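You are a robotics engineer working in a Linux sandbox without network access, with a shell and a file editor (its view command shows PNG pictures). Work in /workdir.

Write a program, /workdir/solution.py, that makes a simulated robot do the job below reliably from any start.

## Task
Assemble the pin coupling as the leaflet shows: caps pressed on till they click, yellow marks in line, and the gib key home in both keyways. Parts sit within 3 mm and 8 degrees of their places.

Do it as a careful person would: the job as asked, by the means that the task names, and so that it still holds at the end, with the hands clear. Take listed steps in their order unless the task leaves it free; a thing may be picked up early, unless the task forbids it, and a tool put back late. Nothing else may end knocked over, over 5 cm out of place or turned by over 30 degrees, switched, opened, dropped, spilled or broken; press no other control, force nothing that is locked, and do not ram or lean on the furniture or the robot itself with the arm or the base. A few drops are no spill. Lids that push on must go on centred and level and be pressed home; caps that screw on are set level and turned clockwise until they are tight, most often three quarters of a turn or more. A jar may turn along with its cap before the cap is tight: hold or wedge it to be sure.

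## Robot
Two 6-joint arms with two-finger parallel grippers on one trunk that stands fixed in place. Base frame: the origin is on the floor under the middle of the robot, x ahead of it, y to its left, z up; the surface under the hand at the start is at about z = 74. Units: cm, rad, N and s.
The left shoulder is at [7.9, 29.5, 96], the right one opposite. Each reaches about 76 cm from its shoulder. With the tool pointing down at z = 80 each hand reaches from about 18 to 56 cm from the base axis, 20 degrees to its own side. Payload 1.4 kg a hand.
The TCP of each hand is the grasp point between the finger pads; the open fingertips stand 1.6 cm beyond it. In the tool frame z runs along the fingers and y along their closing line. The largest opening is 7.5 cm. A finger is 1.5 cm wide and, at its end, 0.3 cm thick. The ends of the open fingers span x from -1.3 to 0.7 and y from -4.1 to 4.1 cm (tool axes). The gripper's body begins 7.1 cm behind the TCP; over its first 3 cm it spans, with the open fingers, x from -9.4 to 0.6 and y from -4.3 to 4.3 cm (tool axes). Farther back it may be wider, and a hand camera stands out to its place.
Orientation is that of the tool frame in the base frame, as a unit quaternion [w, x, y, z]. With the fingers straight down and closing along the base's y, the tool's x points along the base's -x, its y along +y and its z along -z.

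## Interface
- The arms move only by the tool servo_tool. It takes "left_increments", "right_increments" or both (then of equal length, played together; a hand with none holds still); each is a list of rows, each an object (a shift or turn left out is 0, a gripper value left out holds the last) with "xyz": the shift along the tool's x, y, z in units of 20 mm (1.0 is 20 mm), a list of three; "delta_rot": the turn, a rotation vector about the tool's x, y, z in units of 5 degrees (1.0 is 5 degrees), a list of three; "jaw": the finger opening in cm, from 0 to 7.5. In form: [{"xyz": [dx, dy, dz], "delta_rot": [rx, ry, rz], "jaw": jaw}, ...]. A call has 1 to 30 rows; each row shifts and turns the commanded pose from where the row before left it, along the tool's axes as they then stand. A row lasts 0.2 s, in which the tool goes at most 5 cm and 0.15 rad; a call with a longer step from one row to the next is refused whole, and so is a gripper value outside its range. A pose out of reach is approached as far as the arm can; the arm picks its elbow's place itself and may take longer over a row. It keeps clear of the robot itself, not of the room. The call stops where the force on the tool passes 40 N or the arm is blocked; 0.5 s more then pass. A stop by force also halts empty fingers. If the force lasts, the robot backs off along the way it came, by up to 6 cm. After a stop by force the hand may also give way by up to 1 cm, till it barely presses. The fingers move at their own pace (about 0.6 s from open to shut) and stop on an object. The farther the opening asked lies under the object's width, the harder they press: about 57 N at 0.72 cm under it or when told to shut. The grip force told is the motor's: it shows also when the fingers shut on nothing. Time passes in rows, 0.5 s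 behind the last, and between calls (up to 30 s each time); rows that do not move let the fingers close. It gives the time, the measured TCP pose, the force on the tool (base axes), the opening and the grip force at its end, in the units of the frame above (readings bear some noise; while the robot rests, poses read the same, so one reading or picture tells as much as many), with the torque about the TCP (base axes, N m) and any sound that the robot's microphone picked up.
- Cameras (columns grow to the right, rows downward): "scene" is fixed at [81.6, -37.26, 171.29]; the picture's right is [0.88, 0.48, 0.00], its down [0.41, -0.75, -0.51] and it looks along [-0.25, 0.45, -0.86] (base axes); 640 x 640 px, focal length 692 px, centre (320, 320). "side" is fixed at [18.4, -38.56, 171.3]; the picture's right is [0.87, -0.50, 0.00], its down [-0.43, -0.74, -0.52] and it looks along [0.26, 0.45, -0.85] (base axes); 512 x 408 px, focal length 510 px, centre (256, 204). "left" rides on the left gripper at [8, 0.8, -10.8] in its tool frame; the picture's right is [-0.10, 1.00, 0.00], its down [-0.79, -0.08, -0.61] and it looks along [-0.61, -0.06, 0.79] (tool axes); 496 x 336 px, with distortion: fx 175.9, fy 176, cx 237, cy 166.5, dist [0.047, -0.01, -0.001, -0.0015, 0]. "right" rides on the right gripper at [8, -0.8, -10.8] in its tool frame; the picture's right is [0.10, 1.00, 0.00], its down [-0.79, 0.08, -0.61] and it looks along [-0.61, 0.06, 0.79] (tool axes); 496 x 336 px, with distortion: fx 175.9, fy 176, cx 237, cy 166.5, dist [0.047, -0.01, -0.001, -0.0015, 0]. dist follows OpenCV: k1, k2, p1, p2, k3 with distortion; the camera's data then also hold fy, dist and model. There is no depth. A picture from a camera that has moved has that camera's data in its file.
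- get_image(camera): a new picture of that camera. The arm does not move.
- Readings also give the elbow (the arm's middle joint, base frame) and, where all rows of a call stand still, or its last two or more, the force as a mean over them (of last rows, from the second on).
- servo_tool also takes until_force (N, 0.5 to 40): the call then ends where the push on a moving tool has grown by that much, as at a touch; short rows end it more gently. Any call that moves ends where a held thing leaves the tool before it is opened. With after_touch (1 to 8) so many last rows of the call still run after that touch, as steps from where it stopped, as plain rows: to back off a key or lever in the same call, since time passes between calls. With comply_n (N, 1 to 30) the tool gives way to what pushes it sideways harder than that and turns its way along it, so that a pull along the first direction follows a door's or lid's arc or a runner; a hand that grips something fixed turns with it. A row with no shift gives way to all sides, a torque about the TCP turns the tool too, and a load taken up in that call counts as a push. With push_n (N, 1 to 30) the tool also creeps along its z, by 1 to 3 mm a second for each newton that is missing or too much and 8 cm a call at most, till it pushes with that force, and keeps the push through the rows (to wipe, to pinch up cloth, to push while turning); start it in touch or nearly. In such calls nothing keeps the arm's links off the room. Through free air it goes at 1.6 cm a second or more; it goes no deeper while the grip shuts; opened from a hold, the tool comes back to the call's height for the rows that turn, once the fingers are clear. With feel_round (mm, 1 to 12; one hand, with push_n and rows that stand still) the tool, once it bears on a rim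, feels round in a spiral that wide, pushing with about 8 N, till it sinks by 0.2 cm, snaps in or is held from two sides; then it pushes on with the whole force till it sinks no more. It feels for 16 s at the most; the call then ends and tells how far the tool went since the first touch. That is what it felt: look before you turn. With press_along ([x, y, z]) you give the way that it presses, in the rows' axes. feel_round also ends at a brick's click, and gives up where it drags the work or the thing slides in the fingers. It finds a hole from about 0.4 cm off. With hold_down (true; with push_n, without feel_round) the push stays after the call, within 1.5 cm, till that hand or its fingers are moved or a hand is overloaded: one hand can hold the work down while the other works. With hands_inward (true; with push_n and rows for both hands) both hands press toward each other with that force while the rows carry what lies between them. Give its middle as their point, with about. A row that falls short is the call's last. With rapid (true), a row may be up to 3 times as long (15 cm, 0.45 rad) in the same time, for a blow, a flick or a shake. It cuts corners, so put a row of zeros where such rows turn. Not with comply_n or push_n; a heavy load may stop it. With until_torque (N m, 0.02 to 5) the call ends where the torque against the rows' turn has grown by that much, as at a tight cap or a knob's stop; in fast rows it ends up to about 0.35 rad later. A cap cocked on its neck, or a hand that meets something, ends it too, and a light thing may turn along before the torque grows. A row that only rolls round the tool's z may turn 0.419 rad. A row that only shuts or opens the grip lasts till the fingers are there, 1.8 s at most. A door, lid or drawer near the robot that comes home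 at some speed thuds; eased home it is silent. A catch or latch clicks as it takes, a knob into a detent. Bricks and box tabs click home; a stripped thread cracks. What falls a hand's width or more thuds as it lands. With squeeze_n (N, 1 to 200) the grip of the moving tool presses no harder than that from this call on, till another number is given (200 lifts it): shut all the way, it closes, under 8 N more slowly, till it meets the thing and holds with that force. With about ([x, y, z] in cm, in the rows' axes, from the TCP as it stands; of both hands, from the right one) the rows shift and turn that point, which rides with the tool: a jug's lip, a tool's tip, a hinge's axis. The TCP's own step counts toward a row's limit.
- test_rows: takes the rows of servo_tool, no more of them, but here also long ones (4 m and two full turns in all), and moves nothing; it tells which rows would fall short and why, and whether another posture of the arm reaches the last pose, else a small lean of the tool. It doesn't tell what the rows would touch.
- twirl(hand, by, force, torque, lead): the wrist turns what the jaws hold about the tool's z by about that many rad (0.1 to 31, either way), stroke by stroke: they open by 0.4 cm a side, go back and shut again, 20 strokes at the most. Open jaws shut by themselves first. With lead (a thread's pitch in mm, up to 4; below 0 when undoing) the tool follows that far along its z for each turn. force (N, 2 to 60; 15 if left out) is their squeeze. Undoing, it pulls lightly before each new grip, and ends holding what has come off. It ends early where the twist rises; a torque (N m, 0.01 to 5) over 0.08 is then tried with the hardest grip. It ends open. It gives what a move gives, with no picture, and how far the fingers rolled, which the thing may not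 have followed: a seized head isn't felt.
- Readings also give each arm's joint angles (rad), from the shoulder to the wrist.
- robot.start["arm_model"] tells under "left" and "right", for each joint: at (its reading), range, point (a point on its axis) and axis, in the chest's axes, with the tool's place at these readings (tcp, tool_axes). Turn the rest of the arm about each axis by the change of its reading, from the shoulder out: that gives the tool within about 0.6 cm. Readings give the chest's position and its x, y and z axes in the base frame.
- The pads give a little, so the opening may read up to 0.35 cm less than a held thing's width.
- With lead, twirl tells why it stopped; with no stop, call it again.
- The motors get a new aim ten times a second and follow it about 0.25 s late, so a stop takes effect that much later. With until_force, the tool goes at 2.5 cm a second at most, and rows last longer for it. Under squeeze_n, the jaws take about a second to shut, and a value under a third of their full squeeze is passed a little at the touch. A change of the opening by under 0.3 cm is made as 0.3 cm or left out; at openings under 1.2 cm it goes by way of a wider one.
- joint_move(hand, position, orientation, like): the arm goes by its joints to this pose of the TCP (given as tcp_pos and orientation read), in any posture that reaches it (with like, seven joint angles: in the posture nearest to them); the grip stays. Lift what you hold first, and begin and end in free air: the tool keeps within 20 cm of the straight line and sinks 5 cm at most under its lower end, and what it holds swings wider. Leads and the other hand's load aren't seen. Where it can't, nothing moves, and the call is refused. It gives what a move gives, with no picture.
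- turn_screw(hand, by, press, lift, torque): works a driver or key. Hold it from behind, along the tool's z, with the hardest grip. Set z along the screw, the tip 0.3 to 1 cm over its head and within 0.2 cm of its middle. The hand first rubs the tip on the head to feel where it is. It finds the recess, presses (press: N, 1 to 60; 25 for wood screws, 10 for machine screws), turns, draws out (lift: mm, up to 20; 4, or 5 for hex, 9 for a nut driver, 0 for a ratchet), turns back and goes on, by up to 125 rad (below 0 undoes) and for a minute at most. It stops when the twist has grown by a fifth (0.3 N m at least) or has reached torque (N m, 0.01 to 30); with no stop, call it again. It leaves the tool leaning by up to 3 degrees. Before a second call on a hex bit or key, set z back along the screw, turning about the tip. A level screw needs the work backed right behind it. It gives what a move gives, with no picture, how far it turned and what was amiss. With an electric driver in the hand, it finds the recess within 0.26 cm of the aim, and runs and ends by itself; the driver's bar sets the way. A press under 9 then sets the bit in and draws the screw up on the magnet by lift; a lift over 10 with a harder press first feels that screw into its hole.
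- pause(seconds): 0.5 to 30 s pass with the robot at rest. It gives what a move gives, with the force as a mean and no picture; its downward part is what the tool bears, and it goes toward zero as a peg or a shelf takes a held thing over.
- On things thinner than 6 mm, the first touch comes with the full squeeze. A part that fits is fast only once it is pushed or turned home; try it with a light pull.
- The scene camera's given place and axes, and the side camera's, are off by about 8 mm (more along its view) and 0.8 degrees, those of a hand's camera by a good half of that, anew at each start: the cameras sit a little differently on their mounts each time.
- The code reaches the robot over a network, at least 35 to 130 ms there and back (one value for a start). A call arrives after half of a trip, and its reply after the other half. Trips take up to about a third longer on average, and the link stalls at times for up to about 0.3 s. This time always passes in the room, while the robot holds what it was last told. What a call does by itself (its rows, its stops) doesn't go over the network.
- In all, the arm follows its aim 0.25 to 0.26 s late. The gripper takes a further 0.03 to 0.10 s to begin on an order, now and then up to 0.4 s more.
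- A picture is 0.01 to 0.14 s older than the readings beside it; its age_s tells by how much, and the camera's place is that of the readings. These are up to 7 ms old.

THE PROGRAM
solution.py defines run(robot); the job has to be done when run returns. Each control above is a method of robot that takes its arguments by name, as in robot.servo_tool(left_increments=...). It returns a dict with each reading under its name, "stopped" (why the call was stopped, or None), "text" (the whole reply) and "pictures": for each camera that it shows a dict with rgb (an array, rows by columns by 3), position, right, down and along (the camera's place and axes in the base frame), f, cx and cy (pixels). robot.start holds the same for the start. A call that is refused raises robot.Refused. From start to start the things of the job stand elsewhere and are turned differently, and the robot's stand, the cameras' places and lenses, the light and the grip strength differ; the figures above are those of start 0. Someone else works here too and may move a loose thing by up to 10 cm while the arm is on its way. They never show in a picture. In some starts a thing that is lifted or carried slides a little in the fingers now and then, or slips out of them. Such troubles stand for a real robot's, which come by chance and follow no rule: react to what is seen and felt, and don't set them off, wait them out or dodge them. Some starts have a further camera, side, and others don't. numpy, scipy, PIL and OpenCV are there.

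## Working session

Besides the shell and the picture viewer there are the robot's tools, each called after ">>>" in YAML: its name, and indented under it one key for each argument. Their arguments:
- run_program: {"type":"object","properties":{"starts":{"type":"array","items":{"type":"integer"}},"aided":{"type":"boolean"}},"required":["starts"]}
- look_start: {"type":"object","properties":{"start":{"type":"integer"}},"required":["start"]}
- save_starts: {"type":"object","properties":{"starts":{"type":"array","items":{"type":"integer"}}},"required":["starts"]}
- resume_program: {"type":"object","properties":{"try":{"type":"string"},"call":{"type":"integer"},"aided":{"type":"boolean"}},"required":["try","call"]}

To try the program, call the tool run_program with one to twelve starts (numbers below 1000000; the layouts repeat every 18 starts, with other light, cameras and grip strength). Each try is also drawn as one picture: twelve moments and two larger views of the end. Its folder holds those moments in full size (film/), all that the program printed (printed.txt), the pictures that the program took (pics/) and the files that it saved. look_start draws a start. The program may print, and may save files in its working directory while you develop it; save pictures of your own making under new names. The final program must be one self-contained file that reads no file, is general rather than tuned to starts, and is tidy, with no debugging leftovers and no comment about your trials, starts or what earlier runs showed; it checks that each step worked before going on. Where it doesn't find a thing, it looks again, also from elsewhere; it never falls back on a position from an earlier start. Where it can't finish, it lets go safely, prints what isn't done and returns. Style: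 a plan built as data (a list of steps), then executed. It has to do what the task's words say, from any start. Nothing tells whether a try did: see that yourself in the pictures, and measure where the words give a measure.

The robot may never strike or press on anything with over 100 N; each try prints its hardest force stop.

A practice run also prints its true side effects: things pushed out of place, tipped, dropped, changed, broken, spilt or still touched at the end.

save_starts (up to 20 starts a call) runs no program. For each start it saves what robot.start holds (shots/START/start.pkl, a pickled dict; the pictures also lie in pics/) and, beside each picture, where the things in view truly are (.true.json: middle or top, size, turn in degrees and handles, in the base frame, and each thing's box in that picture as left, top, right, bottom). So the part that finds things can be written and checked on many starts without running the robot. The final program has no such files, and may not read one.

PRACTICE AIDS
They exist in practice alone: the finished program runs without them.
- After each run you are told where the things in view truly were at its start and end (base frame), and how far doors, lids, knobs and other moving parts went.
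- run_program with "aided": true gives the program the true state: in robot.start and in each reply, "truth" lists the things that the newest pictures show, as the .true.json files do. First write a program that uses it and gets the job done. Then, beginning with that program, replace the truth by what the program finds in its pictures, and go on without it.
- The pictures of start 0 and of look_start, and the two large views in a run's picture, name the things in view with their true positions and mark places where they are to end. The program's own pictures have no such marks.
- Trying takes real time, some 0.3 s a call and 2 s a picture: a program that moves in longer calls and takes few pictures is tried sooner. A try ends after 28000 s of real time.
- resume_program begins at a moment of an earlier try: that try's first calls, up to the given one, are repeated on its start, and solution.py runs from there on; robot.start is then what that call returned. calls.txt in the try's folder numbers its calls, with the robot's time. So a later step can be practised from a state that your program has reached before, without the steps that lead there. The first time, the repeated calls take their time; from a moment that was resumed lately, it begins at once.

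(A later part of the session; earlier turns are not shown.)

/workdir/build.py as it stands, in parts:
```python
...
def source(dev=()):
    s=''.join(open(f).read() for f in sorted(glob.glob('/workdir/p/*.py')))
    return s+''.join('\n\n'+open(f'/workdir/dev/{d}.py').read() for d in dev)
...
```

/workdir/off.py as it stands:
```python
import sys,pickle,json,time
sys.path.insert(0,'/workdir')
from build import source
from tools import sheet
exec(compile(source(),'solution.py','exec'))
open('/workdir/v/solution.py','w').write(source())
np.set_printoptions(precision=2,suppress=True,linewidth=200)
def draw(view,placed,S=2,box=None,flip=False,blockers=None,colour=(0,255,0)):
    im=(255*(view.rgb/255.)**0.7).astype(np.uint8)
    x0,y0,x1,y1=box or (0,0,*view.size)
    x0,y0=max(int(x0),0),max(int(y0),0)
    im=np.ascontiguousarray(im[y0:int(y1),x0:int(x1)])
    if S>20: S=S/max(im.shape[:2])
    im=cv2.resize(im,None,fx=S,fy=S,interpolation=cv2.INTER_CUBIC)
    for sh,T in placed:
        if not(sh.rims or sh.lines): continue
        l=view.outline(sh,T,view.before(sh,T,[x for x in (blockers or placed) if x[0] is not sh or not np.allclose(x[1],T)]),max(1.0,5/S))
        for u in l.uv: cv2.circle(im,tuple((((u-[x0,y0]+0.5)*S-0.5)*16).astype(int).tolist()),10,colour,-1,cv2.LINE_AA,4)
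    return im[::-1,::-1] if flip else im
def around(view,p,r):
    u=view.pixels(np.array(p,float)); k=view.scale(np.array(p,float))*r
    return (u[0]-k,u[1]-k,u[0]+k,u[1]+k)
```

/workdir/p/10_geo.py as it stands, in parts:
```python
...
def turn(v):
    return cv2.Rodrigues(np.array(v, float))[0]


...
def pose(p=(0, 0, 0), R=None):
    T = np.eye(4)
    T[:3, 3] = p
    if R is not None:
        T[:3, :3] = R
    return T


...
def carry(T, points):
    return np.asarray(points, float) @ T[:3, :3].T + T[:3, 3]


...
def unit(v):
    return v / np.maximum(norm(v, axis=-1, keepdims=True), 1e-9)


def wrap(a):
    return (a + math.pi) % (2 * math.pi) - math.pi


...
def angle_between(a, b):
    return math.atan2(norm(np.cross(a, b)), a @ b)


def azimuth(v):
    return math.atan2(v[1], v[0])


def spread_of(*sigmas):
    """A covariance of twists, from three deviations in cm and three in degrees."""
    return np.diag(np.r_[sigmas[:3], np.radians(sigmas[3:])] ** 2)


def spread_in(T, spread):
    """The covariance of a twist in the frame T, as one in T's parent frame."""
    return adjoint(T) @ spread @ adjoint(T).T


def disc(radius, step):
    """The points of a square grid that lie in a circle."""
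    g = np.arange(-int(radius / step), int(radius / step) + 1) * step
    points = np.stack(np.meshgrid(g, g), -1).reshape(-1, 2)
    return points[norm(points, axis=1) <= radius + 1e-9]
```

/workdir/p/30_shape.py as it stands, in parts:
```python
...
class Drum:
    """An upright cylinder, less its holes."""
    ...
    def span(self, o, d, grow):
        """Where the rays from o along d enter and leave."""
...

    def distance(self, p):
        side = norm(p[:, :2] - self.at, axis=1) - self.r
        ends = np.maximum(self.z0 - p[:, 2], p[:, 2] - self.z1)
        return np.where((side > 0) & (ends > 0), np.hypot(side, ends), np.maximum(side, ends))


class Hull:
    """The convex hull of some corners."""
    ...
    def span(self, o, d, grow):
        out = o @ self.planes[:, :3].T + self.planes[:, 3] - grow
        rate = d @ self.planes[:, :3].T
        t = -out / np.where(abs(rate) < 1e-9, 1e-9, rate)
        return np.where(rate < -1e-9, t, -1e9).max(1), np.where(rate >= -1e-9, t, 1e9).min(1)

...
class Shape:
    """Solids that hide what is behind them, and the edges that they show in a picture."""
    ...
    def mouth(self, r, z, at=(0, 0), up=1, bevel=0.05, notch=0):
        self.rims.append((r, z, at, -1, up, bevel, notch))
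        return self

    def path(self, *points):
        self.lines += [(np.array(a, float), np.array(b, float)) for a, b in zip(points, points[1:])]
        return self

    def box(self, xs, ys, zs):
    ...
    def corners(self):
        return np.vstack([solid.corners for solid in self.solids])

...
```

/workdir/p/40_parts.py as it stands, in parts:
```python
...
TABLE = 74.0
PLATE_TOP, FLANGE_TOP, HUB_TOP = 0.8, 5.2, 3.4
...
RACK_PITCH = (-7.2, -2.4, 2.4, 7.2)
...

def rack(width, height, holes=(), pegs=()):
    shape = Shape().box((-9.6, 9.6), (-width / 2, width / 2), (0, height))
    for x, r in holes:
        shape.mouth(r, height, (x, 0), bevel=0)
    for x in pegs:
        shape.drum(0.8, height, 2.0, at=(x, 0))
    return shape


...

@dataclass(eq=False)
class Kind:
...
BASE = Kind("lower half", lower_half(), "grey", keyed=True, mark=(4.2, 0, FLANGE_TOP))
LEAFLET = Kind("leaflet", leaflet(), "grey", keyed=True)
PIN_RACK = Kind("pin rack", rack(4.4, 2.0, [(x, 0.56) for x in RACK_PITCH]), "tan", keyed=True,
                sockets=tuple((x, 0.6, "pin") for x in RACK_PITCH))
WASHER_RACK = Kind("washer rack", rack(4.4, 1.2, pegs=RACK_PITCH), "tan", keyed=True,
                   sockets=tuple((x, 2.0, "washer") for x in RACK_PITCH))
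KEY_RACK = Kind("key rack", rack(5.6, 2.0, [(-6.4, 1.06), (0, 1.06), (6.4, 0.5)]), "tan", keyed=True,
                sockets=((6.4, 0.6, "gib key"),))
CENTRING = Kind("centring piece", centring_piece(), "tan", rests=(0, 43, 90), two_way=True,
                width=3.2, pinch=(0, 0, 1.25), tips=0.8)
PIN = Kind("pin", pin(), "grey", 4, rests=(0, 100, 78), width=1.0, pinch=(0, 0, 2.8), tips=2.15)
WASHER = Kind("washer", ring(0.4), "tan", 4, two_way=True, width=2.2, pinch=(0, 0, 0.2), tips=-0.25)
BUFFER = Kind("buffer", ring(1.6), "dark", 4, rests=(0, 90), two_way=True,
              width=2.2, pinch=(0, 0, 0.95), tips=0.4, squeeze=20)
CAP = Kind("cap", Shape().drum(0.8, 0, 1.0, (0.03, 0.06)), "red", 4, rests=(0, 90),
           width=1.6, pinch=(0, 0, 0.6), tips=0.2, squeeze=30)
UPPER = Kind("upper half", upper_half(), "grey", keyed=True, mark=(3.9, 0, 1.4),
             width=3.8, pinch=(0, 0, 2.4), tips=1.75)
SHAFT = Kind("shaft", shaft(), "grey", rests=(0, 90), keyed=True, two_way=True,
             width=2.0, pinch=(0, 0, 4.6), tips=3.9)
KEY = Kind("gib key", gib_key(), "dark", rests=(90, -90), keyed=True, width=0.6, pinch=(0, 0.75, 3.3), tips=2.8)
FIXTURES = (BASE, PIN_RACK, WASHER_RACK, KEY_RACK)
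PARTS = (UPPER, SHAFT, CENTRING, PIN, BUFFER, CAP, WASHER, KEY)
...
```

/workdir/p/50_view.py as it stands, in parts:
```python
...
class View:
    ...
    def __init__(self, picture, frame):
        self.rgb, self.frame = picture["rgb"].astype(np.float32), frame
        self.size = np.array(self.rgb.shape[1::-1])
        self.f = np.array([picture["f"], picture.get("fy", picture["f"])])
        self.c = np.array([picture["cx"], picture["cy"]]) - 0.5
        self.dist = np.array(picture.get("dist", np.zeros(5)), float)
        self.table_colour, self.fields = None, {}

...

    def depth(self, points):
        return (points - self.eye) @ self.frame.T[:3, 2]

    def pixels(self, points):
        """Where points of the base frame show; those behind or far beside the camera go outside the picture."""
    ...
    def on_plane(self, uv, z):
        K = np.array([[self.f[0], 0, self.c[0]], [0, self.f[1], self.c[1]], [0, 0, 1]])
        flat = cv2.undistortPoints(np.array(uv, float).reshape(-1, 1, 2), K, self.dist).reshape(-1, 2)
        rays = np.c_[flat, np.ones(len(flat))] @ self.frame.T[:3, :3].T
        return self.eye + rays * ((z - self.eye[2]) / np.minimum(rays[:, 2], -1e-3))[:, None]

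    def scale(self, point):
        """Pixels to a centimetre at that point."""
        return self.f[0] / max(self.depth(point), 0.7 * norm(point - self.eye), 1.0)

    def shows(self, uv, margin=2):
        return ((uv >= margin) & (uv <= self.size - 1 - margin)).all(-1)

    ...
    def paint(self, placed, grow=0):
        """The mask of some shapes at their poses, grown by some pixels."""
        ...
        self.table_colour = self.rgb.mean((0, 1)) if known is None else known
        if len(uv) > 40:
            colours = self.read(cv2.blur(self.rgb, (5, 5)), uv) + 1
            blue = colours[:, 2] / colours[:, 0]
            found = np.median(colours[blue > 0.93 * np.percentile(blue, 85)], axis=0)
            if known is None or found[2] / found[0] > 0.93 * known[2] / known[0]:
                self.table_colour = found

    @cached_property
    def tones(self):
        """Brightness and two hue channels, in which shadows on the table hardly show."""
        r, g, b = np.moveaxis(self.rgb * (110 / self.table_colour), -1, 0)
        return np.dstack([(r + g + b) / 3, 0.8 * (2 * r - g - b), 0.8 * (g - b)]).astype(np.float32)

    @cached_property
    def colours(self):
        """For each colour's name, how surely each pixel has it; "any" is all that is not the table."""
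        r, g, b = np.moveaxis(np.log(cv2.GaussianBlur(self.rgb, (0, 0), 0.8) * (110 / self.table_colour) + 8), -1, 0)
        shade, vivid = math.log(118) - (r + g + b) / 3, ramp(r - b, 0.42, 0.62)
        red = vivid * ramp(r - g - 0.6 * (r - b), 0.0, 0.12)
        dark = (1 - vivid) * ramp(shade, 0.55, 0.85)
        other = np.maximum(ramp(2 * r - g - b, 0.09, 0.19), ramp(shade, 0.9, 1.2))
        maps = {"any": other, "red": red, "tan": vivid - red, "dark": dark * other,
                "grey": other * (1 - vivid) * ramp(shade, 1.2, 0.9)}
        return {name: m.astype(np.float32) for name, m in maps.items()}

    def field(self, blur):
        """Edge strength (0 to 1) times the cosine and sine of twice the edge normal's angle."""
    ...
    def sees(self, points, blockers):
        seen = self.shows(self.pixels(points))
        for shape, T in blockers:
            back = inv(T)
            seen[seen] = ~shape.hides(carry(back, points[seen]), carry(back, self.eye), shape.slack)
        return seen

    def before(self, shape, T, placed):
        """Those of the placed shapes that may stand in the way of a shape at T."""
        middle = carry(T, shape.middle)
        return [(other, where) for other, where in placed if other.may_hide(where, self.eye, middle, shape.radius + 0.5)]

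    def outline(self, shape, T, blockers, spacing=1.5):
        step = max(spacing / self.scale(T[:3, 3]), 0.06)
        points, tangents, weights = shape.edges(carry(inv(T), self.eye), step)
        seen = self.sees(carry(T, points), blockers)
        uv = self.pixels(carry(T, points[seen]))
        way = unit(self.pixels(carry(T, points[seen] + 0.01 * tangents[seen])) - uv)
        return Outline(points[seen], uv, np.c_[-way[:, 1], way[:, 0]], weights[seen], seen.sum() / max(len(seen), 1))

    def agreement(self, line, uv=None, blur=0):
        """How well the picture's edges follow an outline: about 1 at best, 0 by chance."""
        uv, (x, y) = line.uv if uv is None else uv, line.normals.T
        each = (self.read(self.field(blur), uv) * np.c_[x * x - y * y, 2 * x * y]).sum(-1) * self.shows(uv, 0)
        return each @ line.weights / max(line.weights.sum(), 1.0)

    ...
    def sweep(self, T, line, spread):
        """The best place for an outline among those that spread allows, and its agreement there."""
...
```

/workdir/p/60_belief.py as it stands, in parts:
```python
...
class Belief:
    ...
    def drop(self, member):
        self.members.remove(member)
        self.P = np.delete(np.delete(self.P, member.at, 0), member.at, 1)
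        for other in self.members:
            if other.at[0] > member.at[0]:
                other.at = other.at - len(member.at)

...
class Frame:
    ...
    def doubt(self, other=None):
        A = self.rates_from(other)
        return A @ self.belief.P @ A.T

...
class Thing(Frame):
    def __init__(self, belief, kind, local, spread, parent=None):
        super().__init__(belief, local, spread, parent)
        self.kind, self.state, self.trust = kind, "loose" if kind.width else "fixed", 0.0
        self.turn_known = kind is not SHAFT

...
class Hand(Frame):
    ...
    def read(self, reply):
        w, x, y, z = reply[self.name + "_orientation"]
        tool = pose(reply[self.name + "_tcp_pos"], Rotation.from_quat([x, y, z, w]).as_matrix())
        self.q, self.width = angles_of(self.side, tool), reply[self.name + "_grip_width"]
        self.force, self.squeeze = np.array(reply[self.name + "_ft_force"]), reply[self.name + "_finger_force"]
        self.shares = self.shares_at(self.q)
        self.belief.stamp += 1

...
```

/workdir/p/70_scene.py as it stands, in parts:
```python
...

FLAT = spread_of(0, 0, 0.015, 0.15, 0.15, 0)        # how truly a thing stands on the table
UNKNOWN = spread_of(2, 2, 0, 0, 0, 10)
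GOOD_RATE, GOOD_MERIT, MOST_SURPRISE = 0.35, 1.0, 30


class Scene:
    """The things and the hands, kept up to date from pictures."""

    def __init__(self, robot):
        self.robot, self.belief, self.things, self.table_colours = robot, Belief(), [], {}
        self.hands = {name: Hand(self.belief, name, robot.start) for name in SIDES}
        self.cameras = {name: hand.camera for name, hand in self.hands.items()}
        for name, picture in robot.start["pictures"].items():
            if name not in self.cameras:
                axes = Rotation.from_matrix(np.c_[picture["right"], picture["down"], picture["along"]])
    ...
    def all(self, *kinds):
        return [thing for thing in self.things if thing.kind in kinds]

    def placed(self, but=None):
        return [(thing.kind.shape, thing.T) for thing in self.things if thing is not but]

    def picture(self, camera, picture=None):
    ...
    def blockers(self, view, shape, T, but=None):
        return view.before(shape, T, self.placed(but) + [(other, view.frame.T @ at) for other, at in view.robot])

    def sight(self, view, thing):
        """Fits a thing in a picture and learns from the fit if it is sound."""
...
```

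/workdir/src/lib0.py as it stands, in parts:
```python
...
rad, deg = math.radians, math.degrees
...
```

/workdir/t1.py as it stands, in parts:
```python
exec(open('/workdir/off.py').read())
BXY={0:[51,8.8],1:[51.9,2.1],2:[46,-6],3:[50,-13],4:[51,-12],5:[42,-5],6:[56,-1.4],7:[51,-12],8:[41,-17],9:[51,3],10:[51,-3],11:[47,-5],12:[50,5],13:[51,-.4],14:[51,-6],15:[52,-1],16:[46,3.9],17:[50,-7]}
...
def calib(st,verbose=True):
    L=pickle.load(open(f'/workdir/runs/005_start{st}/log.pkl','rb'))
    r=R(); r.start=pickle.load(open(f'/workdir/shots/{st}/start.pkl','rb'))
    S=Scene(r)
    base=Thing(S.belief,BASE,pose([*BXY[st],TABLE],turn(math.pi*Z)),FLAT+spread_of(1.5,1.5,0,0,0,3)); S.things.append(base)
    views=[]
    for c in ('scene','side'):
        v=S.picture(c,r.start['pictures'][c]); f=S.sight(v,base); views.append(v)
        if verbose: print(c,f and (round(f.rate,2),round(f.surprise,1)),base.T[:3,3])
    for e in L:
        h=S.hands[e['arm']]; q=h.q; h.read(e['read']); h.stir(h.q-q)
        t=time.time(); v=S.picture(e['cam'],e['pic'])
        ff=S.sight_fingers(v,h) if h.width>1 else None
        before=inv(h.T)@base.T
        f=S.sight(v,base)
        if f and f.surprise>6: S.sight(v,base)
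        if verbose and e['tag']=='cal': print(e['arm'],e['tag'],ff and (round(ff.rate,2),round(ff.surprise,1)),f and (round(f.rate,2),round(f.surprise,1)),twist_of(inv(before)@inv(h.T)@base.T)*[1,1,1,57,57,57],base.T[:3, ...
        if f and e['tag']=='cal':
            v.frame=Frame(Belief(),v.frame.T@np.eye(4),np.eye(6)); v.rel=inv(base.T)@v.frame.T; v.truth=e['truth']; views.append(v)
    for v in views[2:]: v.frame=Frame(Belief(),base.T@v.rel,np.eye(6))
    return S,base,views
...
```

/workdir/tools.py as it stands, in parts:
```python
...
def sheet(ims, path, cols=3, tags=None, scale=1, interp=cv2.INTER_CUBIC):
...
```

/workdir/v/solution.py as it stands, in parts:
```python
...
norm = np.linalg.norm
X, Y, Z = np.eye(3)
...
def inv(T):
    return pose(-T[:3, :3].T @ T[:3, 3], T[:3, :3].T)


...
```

View /workdir/v/a.png

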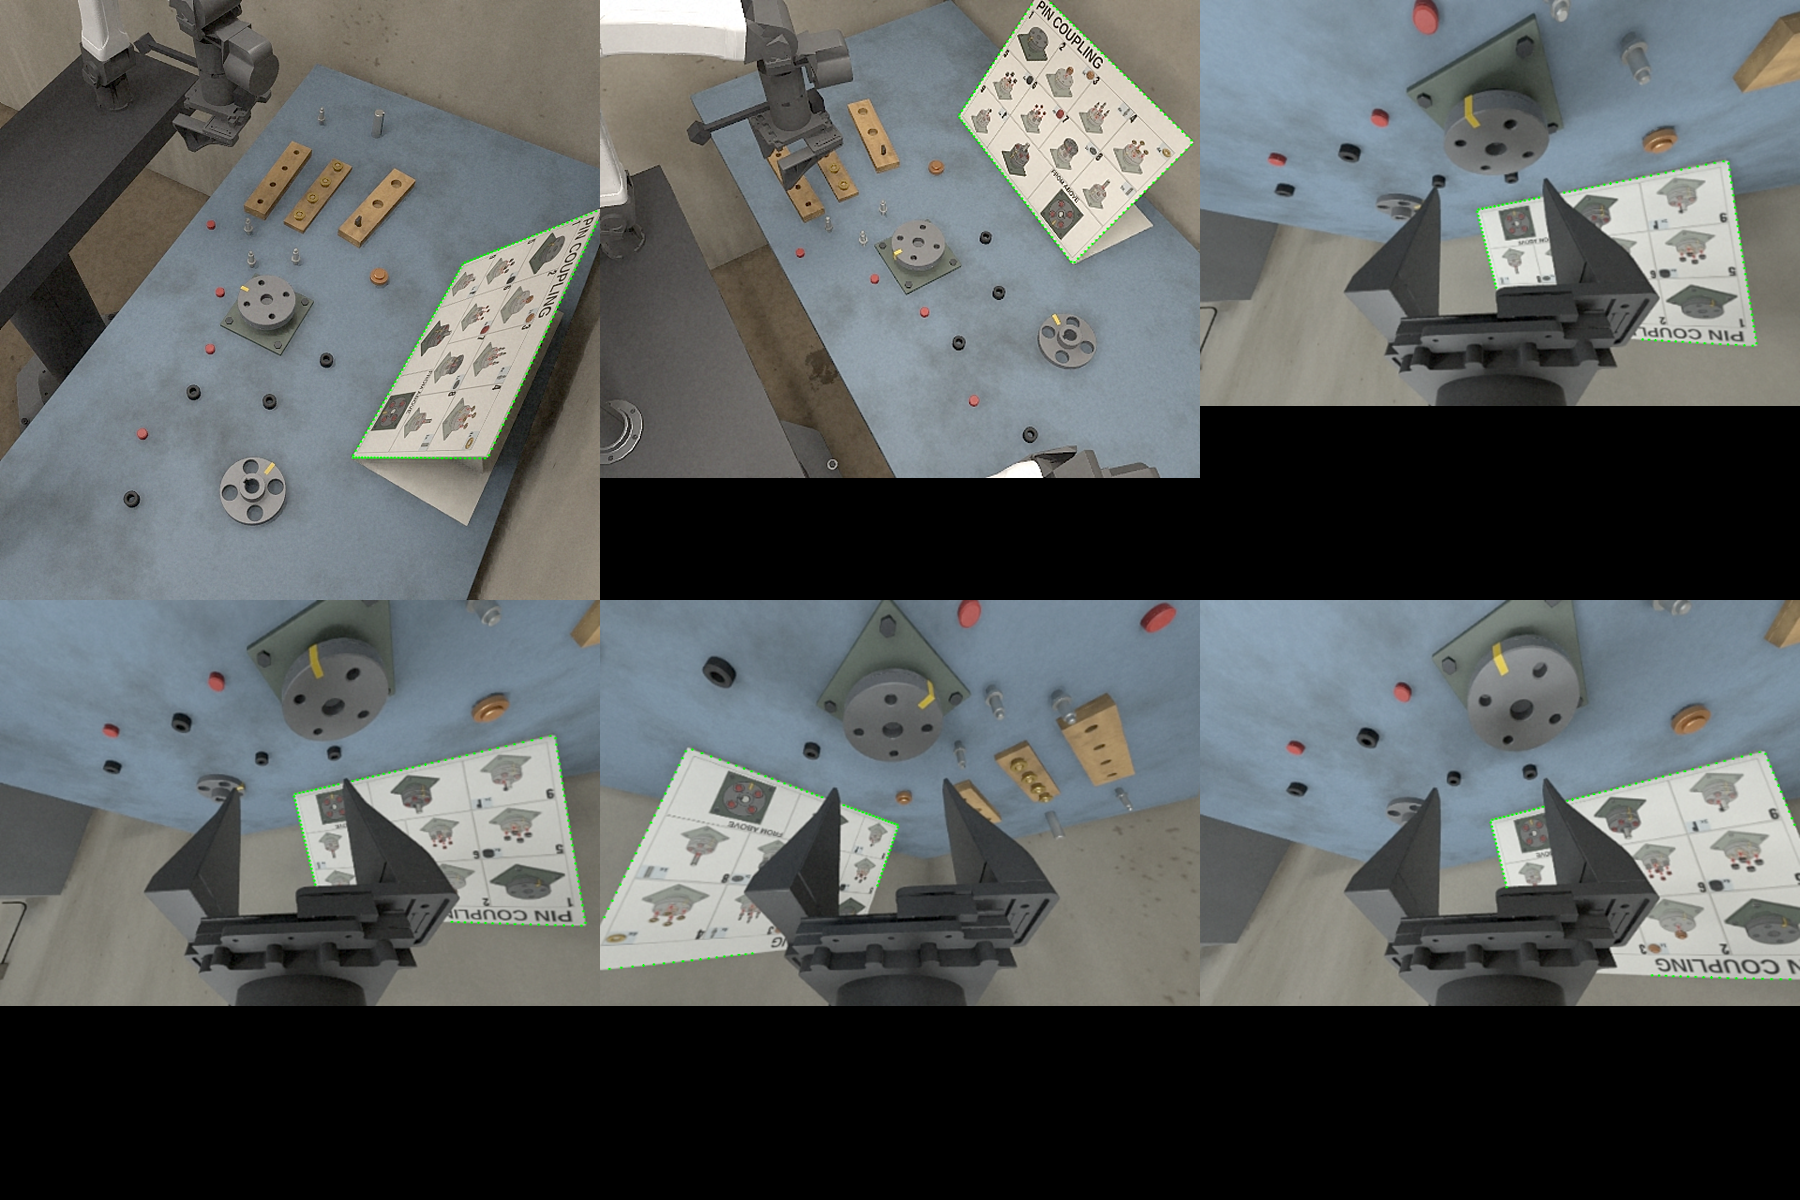

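```bash
cd /workdir; python3 - <<'E'
s=open('p/40_parts.py').read()
a=s.index('def rack('); b=s.index('@dataclass(eq=False)')
s=s[:a]+'''def rack(length, width, height, holes=(), pegs=()):
    shape = Shape().box((-length / 2, length / 2), (-width / 2, width / 2), (0, height))
    for x, r in holes:
        shape.mouth(r, height, (x, 0), bevel=0)
    shape.solids += [Drum(0.78, height, 2.0, (x, 0)) for x in pegs]
    return shape


def leaflet():
    panel = [(0, -21.2, 0), (0, 21.2, 0), (15.5, 21.2, 26.1), (15.5, -21.2, 26.1)]
    return Shape(Hull(panel + [(19.3, -21.2, 0), (19.3, 21.2, 0)])).path(*panel, panel[0])


'''+s[b:]
s=s.replace('rack(4.4, 2.0, [(x, 0.56) for x in RACK_PITCH])','rack(19.0, 4.6, 2.0, [(x, 0.54) for x in RACK_PITCH])')
s=s.replace('rack(4.4, 1.2, pegs=RACK_PITCH)','rack(18.8, 4.4, 1.17, pegs=RACK_PITCH)')
s=s.replace('rack(5.6, 2.0, [(-6.4, 1.06), (0, 1.06), (6.4, 0.5)])','rack(19.0, 5.0, 2.0, [(-6.4, 1.04), (0, 1.04), (6.4, 0.46)])')
open('p/40_parts.py','w').write(s)
s=open('p/30_shape.py').read()
s=s.replace('''    def distance(self, p):
        return np.min([solid''','''    @cached_property
    def core(self):
        """Points well inside it."""
        low, high = self.corners.min(0), self.corners.max(0)
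        points = np.random.default_rng(0).uniform(low, high, (4000, 3))
        inside = self.distance(points) < -min(0.25, (high - low).min() / 4)
        for hole in [hole for solid in self.solids for hole in solid.holes]:
            inside &= hole.distance(points) > 0.1
        return points[inside][:150]

    def distance(self, p):
        return np.min([solid''')
open('p/30_shape.py','w').write(s)
E
cat > p/72_search.py <<'E'


# ---------------------------------------------------------------- finding things

def resting(kind, middle, tilt, yaw, ground):
    """The pose of a thing at rest on the ground with its middle over that point."""
    R = turn(yaw * Z) @ turn(tilt * Y)
    return pose(np.r_[(middle - R @ kind.shape.middle)[:2], ground - (kind.shape.corners @ R[2]).min()], R)


def level_spread(T, shift, yaw, lean=0.15, rise=0.015):
    """The spread, in the frame T, of a thing that may be shifted and turned on a level ground."""
    return spread_in(pose(R=T[:3, :3].T), spread_of(shift, shift, rise, lean, lean, yaw))


class Search:
    """Finds what is missing from the scene in some pictures."""

    def __init__(self, scene, views):
        self.scene, self.views, self.masks = scene, views, {}

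    def unexplained(self, view):
        """How surely each pixel shows something that isn't known yet."""
        if self.masks.get(view, (None,))[0] != self.scene.belief.stamp:
            known = view.paint(self.scene.placed() + view.robot_shapes(), 1)
            self.masks[view] = self.scene.belief.stamp, view.colours["any"] * ~known
        return self.masks[view][1]

    def spots(self, view, thinnest, thickest):
        """The middles of unexplained patches on the table whose half widths lie in a range."""
        mask = (self.unexplained(view) > 0.5).astype(np.uint8)
        _, labels, stats, _ = cv2.connectedComponentsWithStats(1 - mask, connectivity=4)
        depth = cv2.distanceTransform(mask | (stats[labels, 4] < 300), cv2.DIST_L2, 5)
        depth = cv2.GaussianBlur(depth, (0, 0), 0.8)
        uv = np.argwhere((depth >= cv2.dilate(depth, np.ones((7, 7)))) & (depth > 1))[:, ::-1]
        found, around = [], np.linspace(0, 2 * math.pi, 24, endpoint=False)
        for u, v in sorted(uv, key=lambda at: -depth[at[1], at[0]]):
            p = view.on_plane((u, v), TABLE + 1)[0]
            half = depth[v, u] / view.scale(p)
            rim = (u, v) + (2 * depth[v, u] + 3) * np.c_[np.cos(around), np.sin(around)]
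            if (15 < p[0] < 90 and abs(p[1]) < 70 and thinnest < half < thickest
                    and view.read(view.colours["any"], rim).min() < 0.3
                    and all(math.hypot(u - a, v - b) > 2.5 * depth[b, a] for a, b in found)):
                found.append((u, v))
                yield np.array([u, v], float), half

    def merit(self, view, kind, T, but=None):
        """How well a picture bears out such a thing at T, from about 0 to 2, and how much that counts."""
        shape = kind.shape
        blockers = self.scene.blockers(view, shape, T, but)
        line, core = view.outline(shape, T, blockers, 2.0), carry(T, shape.core)
        core = view.pixels(core[view.sees(core, blockers)])
        if len(line.uv) < 8 or len(core) < 15:
            return 0.0, 0.0
        fill = view.read(view.colours["any"], core).mean() * min(1, 2.5 * view.read(view.colours[kind.colour], core).mean())
        hull = cv2.convexHull(view.pixels(carry(T, shape.corners)).astype(np.float32))[:, 0]
        rim = np.vstack([hull + s * (np.roll(hull, 1, 0) - hull) for s in (0.17, 0.5, 0.83)])
        lengths = np.tile(norm(np.roll(hull, 1, 0) - hull, axis=1), 3)
        out = np.tile(unit(hull - np.roll(hull, 1, 0))[:, ::-1] * (1, -1), (3, 1))
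        halo = view.read(self.unexplained(view), rim + 3 * out) @ lengths / lengths.sum()
        merit = view.agreement(line, blur=0.6) + fill - halo
        if kind.mark and view.sees(carry(T, [kind.mark]), blockers)[0]:
            merit += 0.5 * (view.read(view.colours["tan"], view.pixels(carry(T, kind.mark) + np.c_[disc(0.3, 0.3), np.zeros(5)])).max() - 1)
        return merit, line.share ** 2 * min(view.scale(T[:3, 3]) / 6, 2) ** 2

    def joint_merit(self, kind, T, source):
        """The mean merit in all pictures of a pose that was found in one of them."""
        merits = []
        for view in self.views:
            at = T
            if view is not source and view.shows(view.pixels(carry(T, kind.shape.middle))):
                line = view.outline(kind.shape, T, self.scene.blockers(view, kind.shape, T), 2.5)
                if len(line.uv) >= 8:
                    spread = 2 * spread_in(inv(T) @ source.frame.T, source.frame.doubt(view.frame))
                    at = view.sweep(T, line, spread + spread_of(0.15, 0.15, 0.15, 0, 0, 0))[0]
            merits.append(self.merit(view, kind, at))
        merits, weights = np.array(merits).T
        return merits @ weights / (weights.sum() + 0.03)

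    def guesses(self, view, kind, uv, tilts):
        """The poses of such a thing that suit a spot best, with their merits."""
        ranked = []
        for tilt in map(rad, tilts):
            height = carry(resting(kind, np.zeros(3), tilt, 0, 0), kind.shape.middle)[2]
            for ground in self.scene.grounds(view, uv, height) if kind.width else [TABLE]:
                middle = view.on_plane(uv, ground + height)[0]
                for yaw in np.radians(np.arange(0, 360, 10 if kind.shape.radius > 4 else 20) if tilt or kind.mark or kind.sockets else [0]):
                    T = resting(kind, middle, tilt, yaw, ground)
                    line = view.outline(kind.shape, T, self.scene.blockers(view, kind.shape, T), 3.0)
                    if len(line.uv) >= 6:
                        T, score = view.sweep(T, line, level_spread(T, 0.25 * kind.shape.radius + 0.2, 0))
                        ranked.append((score * line.share ** 0.3, tilt, T))
        ranked.sort(key=lambda entry: -entry[0])
        for _, tilt, T in ranked[:8 if kind.mark else 3]:
            spread = level_spread(T, 0.4, 6, *((6, 0.2) if tilt else ()))
            fit = view.fit(kind.shape, T, spread, self.scene.blockers(view, kind.shape, T))
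            if fit:
                yield self.merit(view, kind, fit.T)[0], fit.T, tilt

    def explain(self, view, uv, half, kinds):
        """Adds the thing that accounts best for a spot, if one does."""
        patch = uv + disc(max(half * view.scale(view.on_plane(uv, TABLE)[0]), 1), 1)
        kinds = [kind for kind in kinds if view.read(view.colours[kind.colour], patch).mean() > 0.2]
        best = GOOD_MERIT, None, None, None
        for rests in (slice(0, 1), slice(1, None)):
            for kind in kinds if best[0] < SURE_MERIT else ():
                for merit, T, tilt in list(self.guesses(view, kind, uv, kind.rests[rests])):
                    if merit > GOOD_MERIT:
                        best = max(best, (self.joint_merit(kind, T, view), kind, T, tilt), key=lambda entry: entry[0])
        merit, kind, T, tilt = best
        if kind:
            self.admit(kind, T, level_spread(T, 1.5, 6, *((6, 0.2) if tilt else ())), merit, view)

    def admit(self, kind, T, spread, merit, source):
        rivals = self.scene.all(kind)
        if len(rivals) == kind.count:
            weakest = min(rivals, key=lambda thing: thing.merit)
            if weakest.merit >= merit:
                return
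            self.scene.forget(weakest)
        thing = self.scene.add(kind, T, spread)
        thing.merit = merit
        for view in sorted(self.views, key=lambda other: other is not source):
            self.scene.sight(view, thing)

    def find(self, kinds, thinnest, thickest):
        for view in self.views:
            for uv, half in list(self.spots(view, thinnest, thickest)):
                if self.scene.lacks(kinds) and view.read(self.unexplained(view), uv + disc(4, 1)).mean() > 0.1:
                    self.explain(view, uv, half, kinds)
E
python3 - <<'E'
s=open('/workdir/p/70_scene.py').read()
s=s.replace('''FLAT = spread_of(0, 0, 0.015, 0.15, 0.15, 0)        # how truly a thing stands on the table
UNKNOWN = spread_of(2, 2, 0, 0, 0, 10)
GOOD_RATE, GOOD_MERIT, MOST_SURPRISE = 0.35, 1.0, 30
''','''GOOD_RATE, MOST_SURPRISE = 0.35, 30
GOOD_MERIT, SURE_MERIT = 1.0, 1.45
''')
s=s.replace('''    def placed(self''','''    def lacks(self, kinds):
        return any(len(self.all(kind)) < kind.count for kind in kinds)

    def add(self, kind, local, spread, parent=None):
        self.things.append(Thing(self.belief, kind, local, spread, parent))
        return self.things[-1]

    def forget(self, thing):
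        self.things.remove(thing)
        self.belief.drop(thing)

    def ground_at(self, point):
        """The height of the fixed things' top at a point."""
        heights = [TABLE]
        for thing in self.all(*FIXTURES):
            over = carry(inv(thing.T), [[*point[:2], TABLE + 50]])
            for solid in thing.kind.shape.solids:
                near, far = solid.span(over, -Z[None], 0)
                heights += [TABLE + 50 - near[0]] * bool(far[0] > near[0])
        return max(heights)

    def grounds(self, view, uv, height):
        """The heights of the surfaces on which a thing may stand whose middle, that high over them, shows there."""
        levels = TABLE + np.array([0, PLATE_TOP, 1.17, 2.0, FLANGE_TOP])
        return [z for z in levels if any(abs(self.ground_at(p) - z) < 0.15 for p in view.on_plane(uv + disc(3, 3), z + height))]

    def placed(self''')
s=s.replace('''        return view.before(shape, T, self.placed(but) + [(other, view.frame.T @ at) for other, at in view.robot])''','''        return view.before(shape, T, self.placed(but) + view.robot_shapes())''')
open('/workdir/p/70_scene.py','w').write(s)
s=open('/workdir/p/50_view.py').read()
s=s.replace('''self.table_colour, self.fields = None, {}''','''self.table_colour, self.fields, self.robot = None, {}, []''')
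s=s.replace('''    def depth(self, points):''','''    def robot_shapes(self):
        return [(shape, self.frame.T @ at) for shape, at in self.robot]

    def depth(self, points):''')
open('/workdir/p/50_view.py','w').write(s)
s=open('/workdir/p/60_belief.py').read()
s=s.replace('self.kind, self.state, self.trust','self.kind, self.state, self.merit')
open('/workdir/p/60_belief.py','w').write(s)
E
cat >> off.py <<'E'
class R: pass
NAMES={'drive pin':PIN,'brass pin washer':WASHER,'rubber buffer':BUFFER,'keywayed shaft':SHAFT,'gib key':KEY,'centring piece':CENTRING,'upper coupling half':UPPER}
def truth_of(i):
    out=[]
    for c in ('scene','side','left','right'):
        try: T=json.load(open(f'/workdir/shots/{i}/pics/000_{c}.true.json'))['things']
        except FileNotFoundError: continue
        for t in T:
            if not any(o['name']==t['name'] and o['centre']==t['centre'] for o in out): out.append(t)
    return out
def report(S,truth):
    txt=[];worst=0
    for t in truth:
        k=NAMES.get(t['name'],CAP); c=[x for x in S.all(k)]
        if not c: txt.append(f"no {k.name}"); continue
        x=min(c,key=lambda x:norm(x.middle-t['centre'])); d=norm(x.middle-t['centre']); tilt=deg(angle_between(x.T[:3,2],Z))
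        if d>1.2: txt.append(f"miss {k.name} {t['centre']} tilt {t['tilt']}"); continue
        worst=max(worst,d)
        if abs(tilt-t['tilt'])>8 and not(k.two_way and abs(180-tilt-t['tilt'])<8): txt.append(f"tilt {k.name} {tilt:.0f} vs {t['tilt']}")
        if k in(UPPER,KEY) or (k is SHAFT and x.turn_known):
            e=deg(wrap(azimuth(x.T[:3,1])-rad(t['yaw'])))
            if abs(e)>4: txt.append(f"yaw {k.name} {e:.0f}")
    lack={k.name:k.count-len(S.all(k)) for k in FIXTURES+PARTS+(LEAFLET,) if len(S.all(k))!=k.count}
    return f"worst {worst:.2f} lack {lack} {txt} low {[(t.kind.name,round(float(t.merit),2)) for t in S.things if t.merit<1.3]}"
E
cat > t5.py <<'E'
exec(open('/workdir/off.py').read())
ims=[]
for st in map(int,sys.argv[1:]):
    r=R(); r.start=pickle.load(open(f'/workdir/shots/{st}/start.pkl','rb'))
    S=Scene(r); t=[time.time()]
    views=[S.picture(c,r.start['pictures'][c]) for c in ('scene','side','left','right') if c in r.start['pictures']]
    se=Search(S,views)
    se.find([BASE],3,9); t.append(time.time())
    se.find([UPPER,PIN_RACK,WASHER_RACK,KEY_RACK],1.3,6); t.append(time.time())
    se.find([SHAFT,CENTRING,PIN,BUFFER,CAP],.2,2); t.append(time.time())
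    print(st,np.diff(t),S.all(BASE)[0].T[:2,3],round(deg(azimuth(S.all(BASE)[0].T[:3,0]))),report(S,[x for x in truth_of(st) if 'washer' not in x['name'] and 'key' not in x['name'][-4:]]),flush=True)
    ims+=[draw(v,S.placed(),960) for v in views[:1]]
sheet(ims[:4],'v/a.png',2)
E
python3 t5.py 0 4 8 12
```

```text
0 [ 3.92 26.56  5.16] [ 64.44 -19.55] 81 worst 0.83 lack {'upper half': 1, 'washer': 4, 'gib key': 1, 'leaflet': 1} ['miss pin [50.2, 20.8, 76.2] tilt 0', 'miss buffer [64.2, 5.8, 74.8] tilt 0', 'miss buffer [49.4, -28.2, 74.8] tilt 0', 'miss pin [39.2, 22.4, 76.2] tilt 0', 'miss buffer [59.6, -5.1, 74.8] tilt 0', 'miss pin [43.5, 16.4, 76.2] tilt 0', 'miss buffer [48.1, -9.7, 74.8] tilt 0', 'miss centring piece [64.9, 24.8, 75.1] tilt 0', 'no upper half'] low [('lower half', 1.07), ('cap', 1.24), ('pin', 1.25), ('pin', 1.21), ('pin', 1.17)]
4 [ 4.56 17.55 21.79] [ 50.59 -10.89] -180 worst 1.20 lack {'pin': 1, 'washer': 4, 'gib key': 1, 'leaflet': 1} ['miss pin [43.3, 7.3, 75.0] tilt 75', 'miss buffer [38.4, -45.6, 74.8] tilt 0', 'miss pin [45.3, -13.0, 77.0] tilt 0', 'miss buffer [38.8, -52.5, 74.8] tilt 0', 'miss buffer [62.4, -12.9, 74.8] tilt 0', 'miss pin [41.1, -5.6, 76.2] tilt 0', 'miss centring piece [46.1, -3.4, 75.1] tilt 0', 'miss shaft [64.6, 1.6, 77.1] tilt 0'] low [('pin', 1.29), ('shaft', 1.13)]
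8 [ 3.7  12.18 14.05] [ 40.59 -17.19] 180 worst 1.12 lack {'washer': 4, 'gib key': 1, 'leaflet': 1} ['miss pin [62.2, 22.7, 76.2] tilt 0', 'miss buffer [32.4, -36.4, 74.8] tilt 0', 'miss pin [50.9, -10.8, 76.2] tilt 0', 'miss buffer [48.4, -32.0, 74.8] tilt 0', 'miss buffer [53.5, -27.9, 74.8] tilt 0', 'miss pin [44.3, -21.0, 77.0] tilt 0', 'miss buffer [43.2, -38.4, 74.8] tilt 0', 'miss centring piece [38.1, 23.8, 75.1] tilt 0', 'miss upper half [41.3, -55.8, 75.7] tilt 0', 'miss shaft [43.1, 20.4, 77.1] tilt 0'] low [('pin', 1.07), ('pin', 1.23), ('pin', 1.11), ('pin', 1.23)]
12 [ 6.11 12.41 28.58] [50.5  5.7] -180 worst 0.00 lack {'pin': 1, 'washer': 4, 'gib key': 1, 'leaflet': 1} ['miss pin [76.8, 31.0, 76.2] tilt 0', 'miss buffer [43.6, 12.3, 74.8] tilt 0', 'miss pin [59.3, 43.9, 76.2] tilt 0', 'miss buffer [39.9, -32.1, 74.8] tilt 0', 'miss pin [41.2, 17.1, 76.2] tilt 0', 'miss buffer [59.0, -15.8, 74.8] tilt 0', 'miss pin [32.2, 34.2, 76.2] tilt 0', 'miss buffer [40.2, 5.9, 74.8] tilt 0', 'miss centring piece [52.7, 11.2, 75.4] tilt 43', 'miss upper half [47.9, -22.2, 75.7] tilt 0', 'miss shaft [49.7, 51.2, 77.1] tilt 0'] low [('pin', 1.16), ('pin', 1.2), ('pin', 1.11), ('cap', 1.01)]
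```

```bash
cd /workdir; python3 -m cProfile -s tottime t5.py 4 2>&1 | head -40
```

```text
4 [ 5.14 19.27 28.47] [ 50.59 -10.89] -180 worst 1.20 lack {'pin': 1, 'washer': 4, 'gib key': 1, 'leaflet': 1} ['miss pin [43.3, 7.3, 75.0] tilt 75', 'miss buffer [38.4, -45.6, 74.8] tilt 0', 'miss pin [45.3, -13.0, 77.0] tilt 0', 'miss buffer [38.8, -52.5, 74.8] tilt 0', 'miss buffer [62.4, -12.9, 74.8] tilt 0', 'miss pin [41.1, -5.6, 76.2] tilt 0', 'miss centring piece [46.1, -3.4, 75.1] tilt 0', 'miss shaft [64.6, 1.6, 77.1] tilt 0'] low [('pin', 1.29), ('shaft', 1.13)]
         21790652 function calls (21775133 primitive calls) in 54.002 seconds

   Ordered by: internal time

   ncalls  tottime  percall  cumtime  percall filename:lineno(function)
    64178   12.464    0.000   13.152    0.000 solution.py:559(pixels)
   705163    8.214    0.000    8.214    0.000 {method 'reduce' of 'numpy.ufunc' objects}
   205707    2.971    0.000    4.292    0.000 _index_tricks_impl.py:344(__getitem__)
     3876    2.866    0.001   25.953    0.007 solution.py:698(sweep)
    95833    2.598    0.000    3.382    0.000 solution.py:190(span)
     8240    2.412    0.000   10.716    0.001 solution.py:319(edges)
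    11512    1.723    0.000    1.723    0.000 {remap}
    85580    1.544    0.000    2.459    0.000 solution.py:217(span)
    15271    1.344    0.000    4.510    0.000 solution.py:580(shows)
   334784    0.943    0.000    1.810    0.000 _linalg.py:2623(norm)
     5381    0.795    0.000   10.135    0.002 solution.py:665(agreement)
   221384    0.785    0.000    0.843    0.000 solution.py:45(carry)
    57988    0.614    0.000    3.381    0.000 solution.py:323(add_line)
    79192    0.604    0.000    0.664    0.000 shape_base.py:380(stack)
    25246    0.603    0.000    5.023    0.000 solution.py:306(hides)
    88756    0.587    0.000    1.677    0.000 solution.py:302(may_hide)
     2669    0.509    0.000    1.579    0.001 solution.py:671(nearest_edges)
       18    0.475    0.026    0.475    0.026 {method 'encode' of 'ImagingEncoder' objects}
  1612426    0.460    0.000    0.460    0.000 {built-in method numpy.array}
    20413    0.421    0.000    1.185    0.000 numeric.py:1556(cross)
  2244202    0.326    0.000    0.327    0.000 {built-in method builtins.isinstance}
    11512    0.312    0.000    0.408    0.000 fromnumeric.py:1533(resize)
    92468    0.300    0.000    0.895    0.000 solution.py:62(unit)
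   127590    0.266    0.000    0.407    0.000 numeric.py:1420(normalize_axis_tuple)
     8240    0.264    0.000   16.121    0.002 solution.py:657(outline)
  1690364    0.262    0.000    0.262    0.000 {method 'append' of 'list' objects}
    59956    0.261    0.000    0.455    0.000 _shape_base_impl.py:1211(tile)
    91451    0.214    0.000    0.214    0.000 _methods.py:98(_clip)
    50746    0.213    0.000    0.432    0.000 solution.py:41(inv)
    77745    0.207    0.000    0.207    0.000 {method 'astype' of 'numpy.ndarray' objects}
    16178    0.200    0.000    0.200    0.000 {Rodrigues}
     5368    0.193    0.000    2.363    0.000 solution.py:959(ground_at)
    61333    0.192    0.000    0.674    0.000 numeric.py:1482(moveaxis)
    79560    0.189    0.000    0.250    0.000 _twodim_base_impl.py:176(eye)
```

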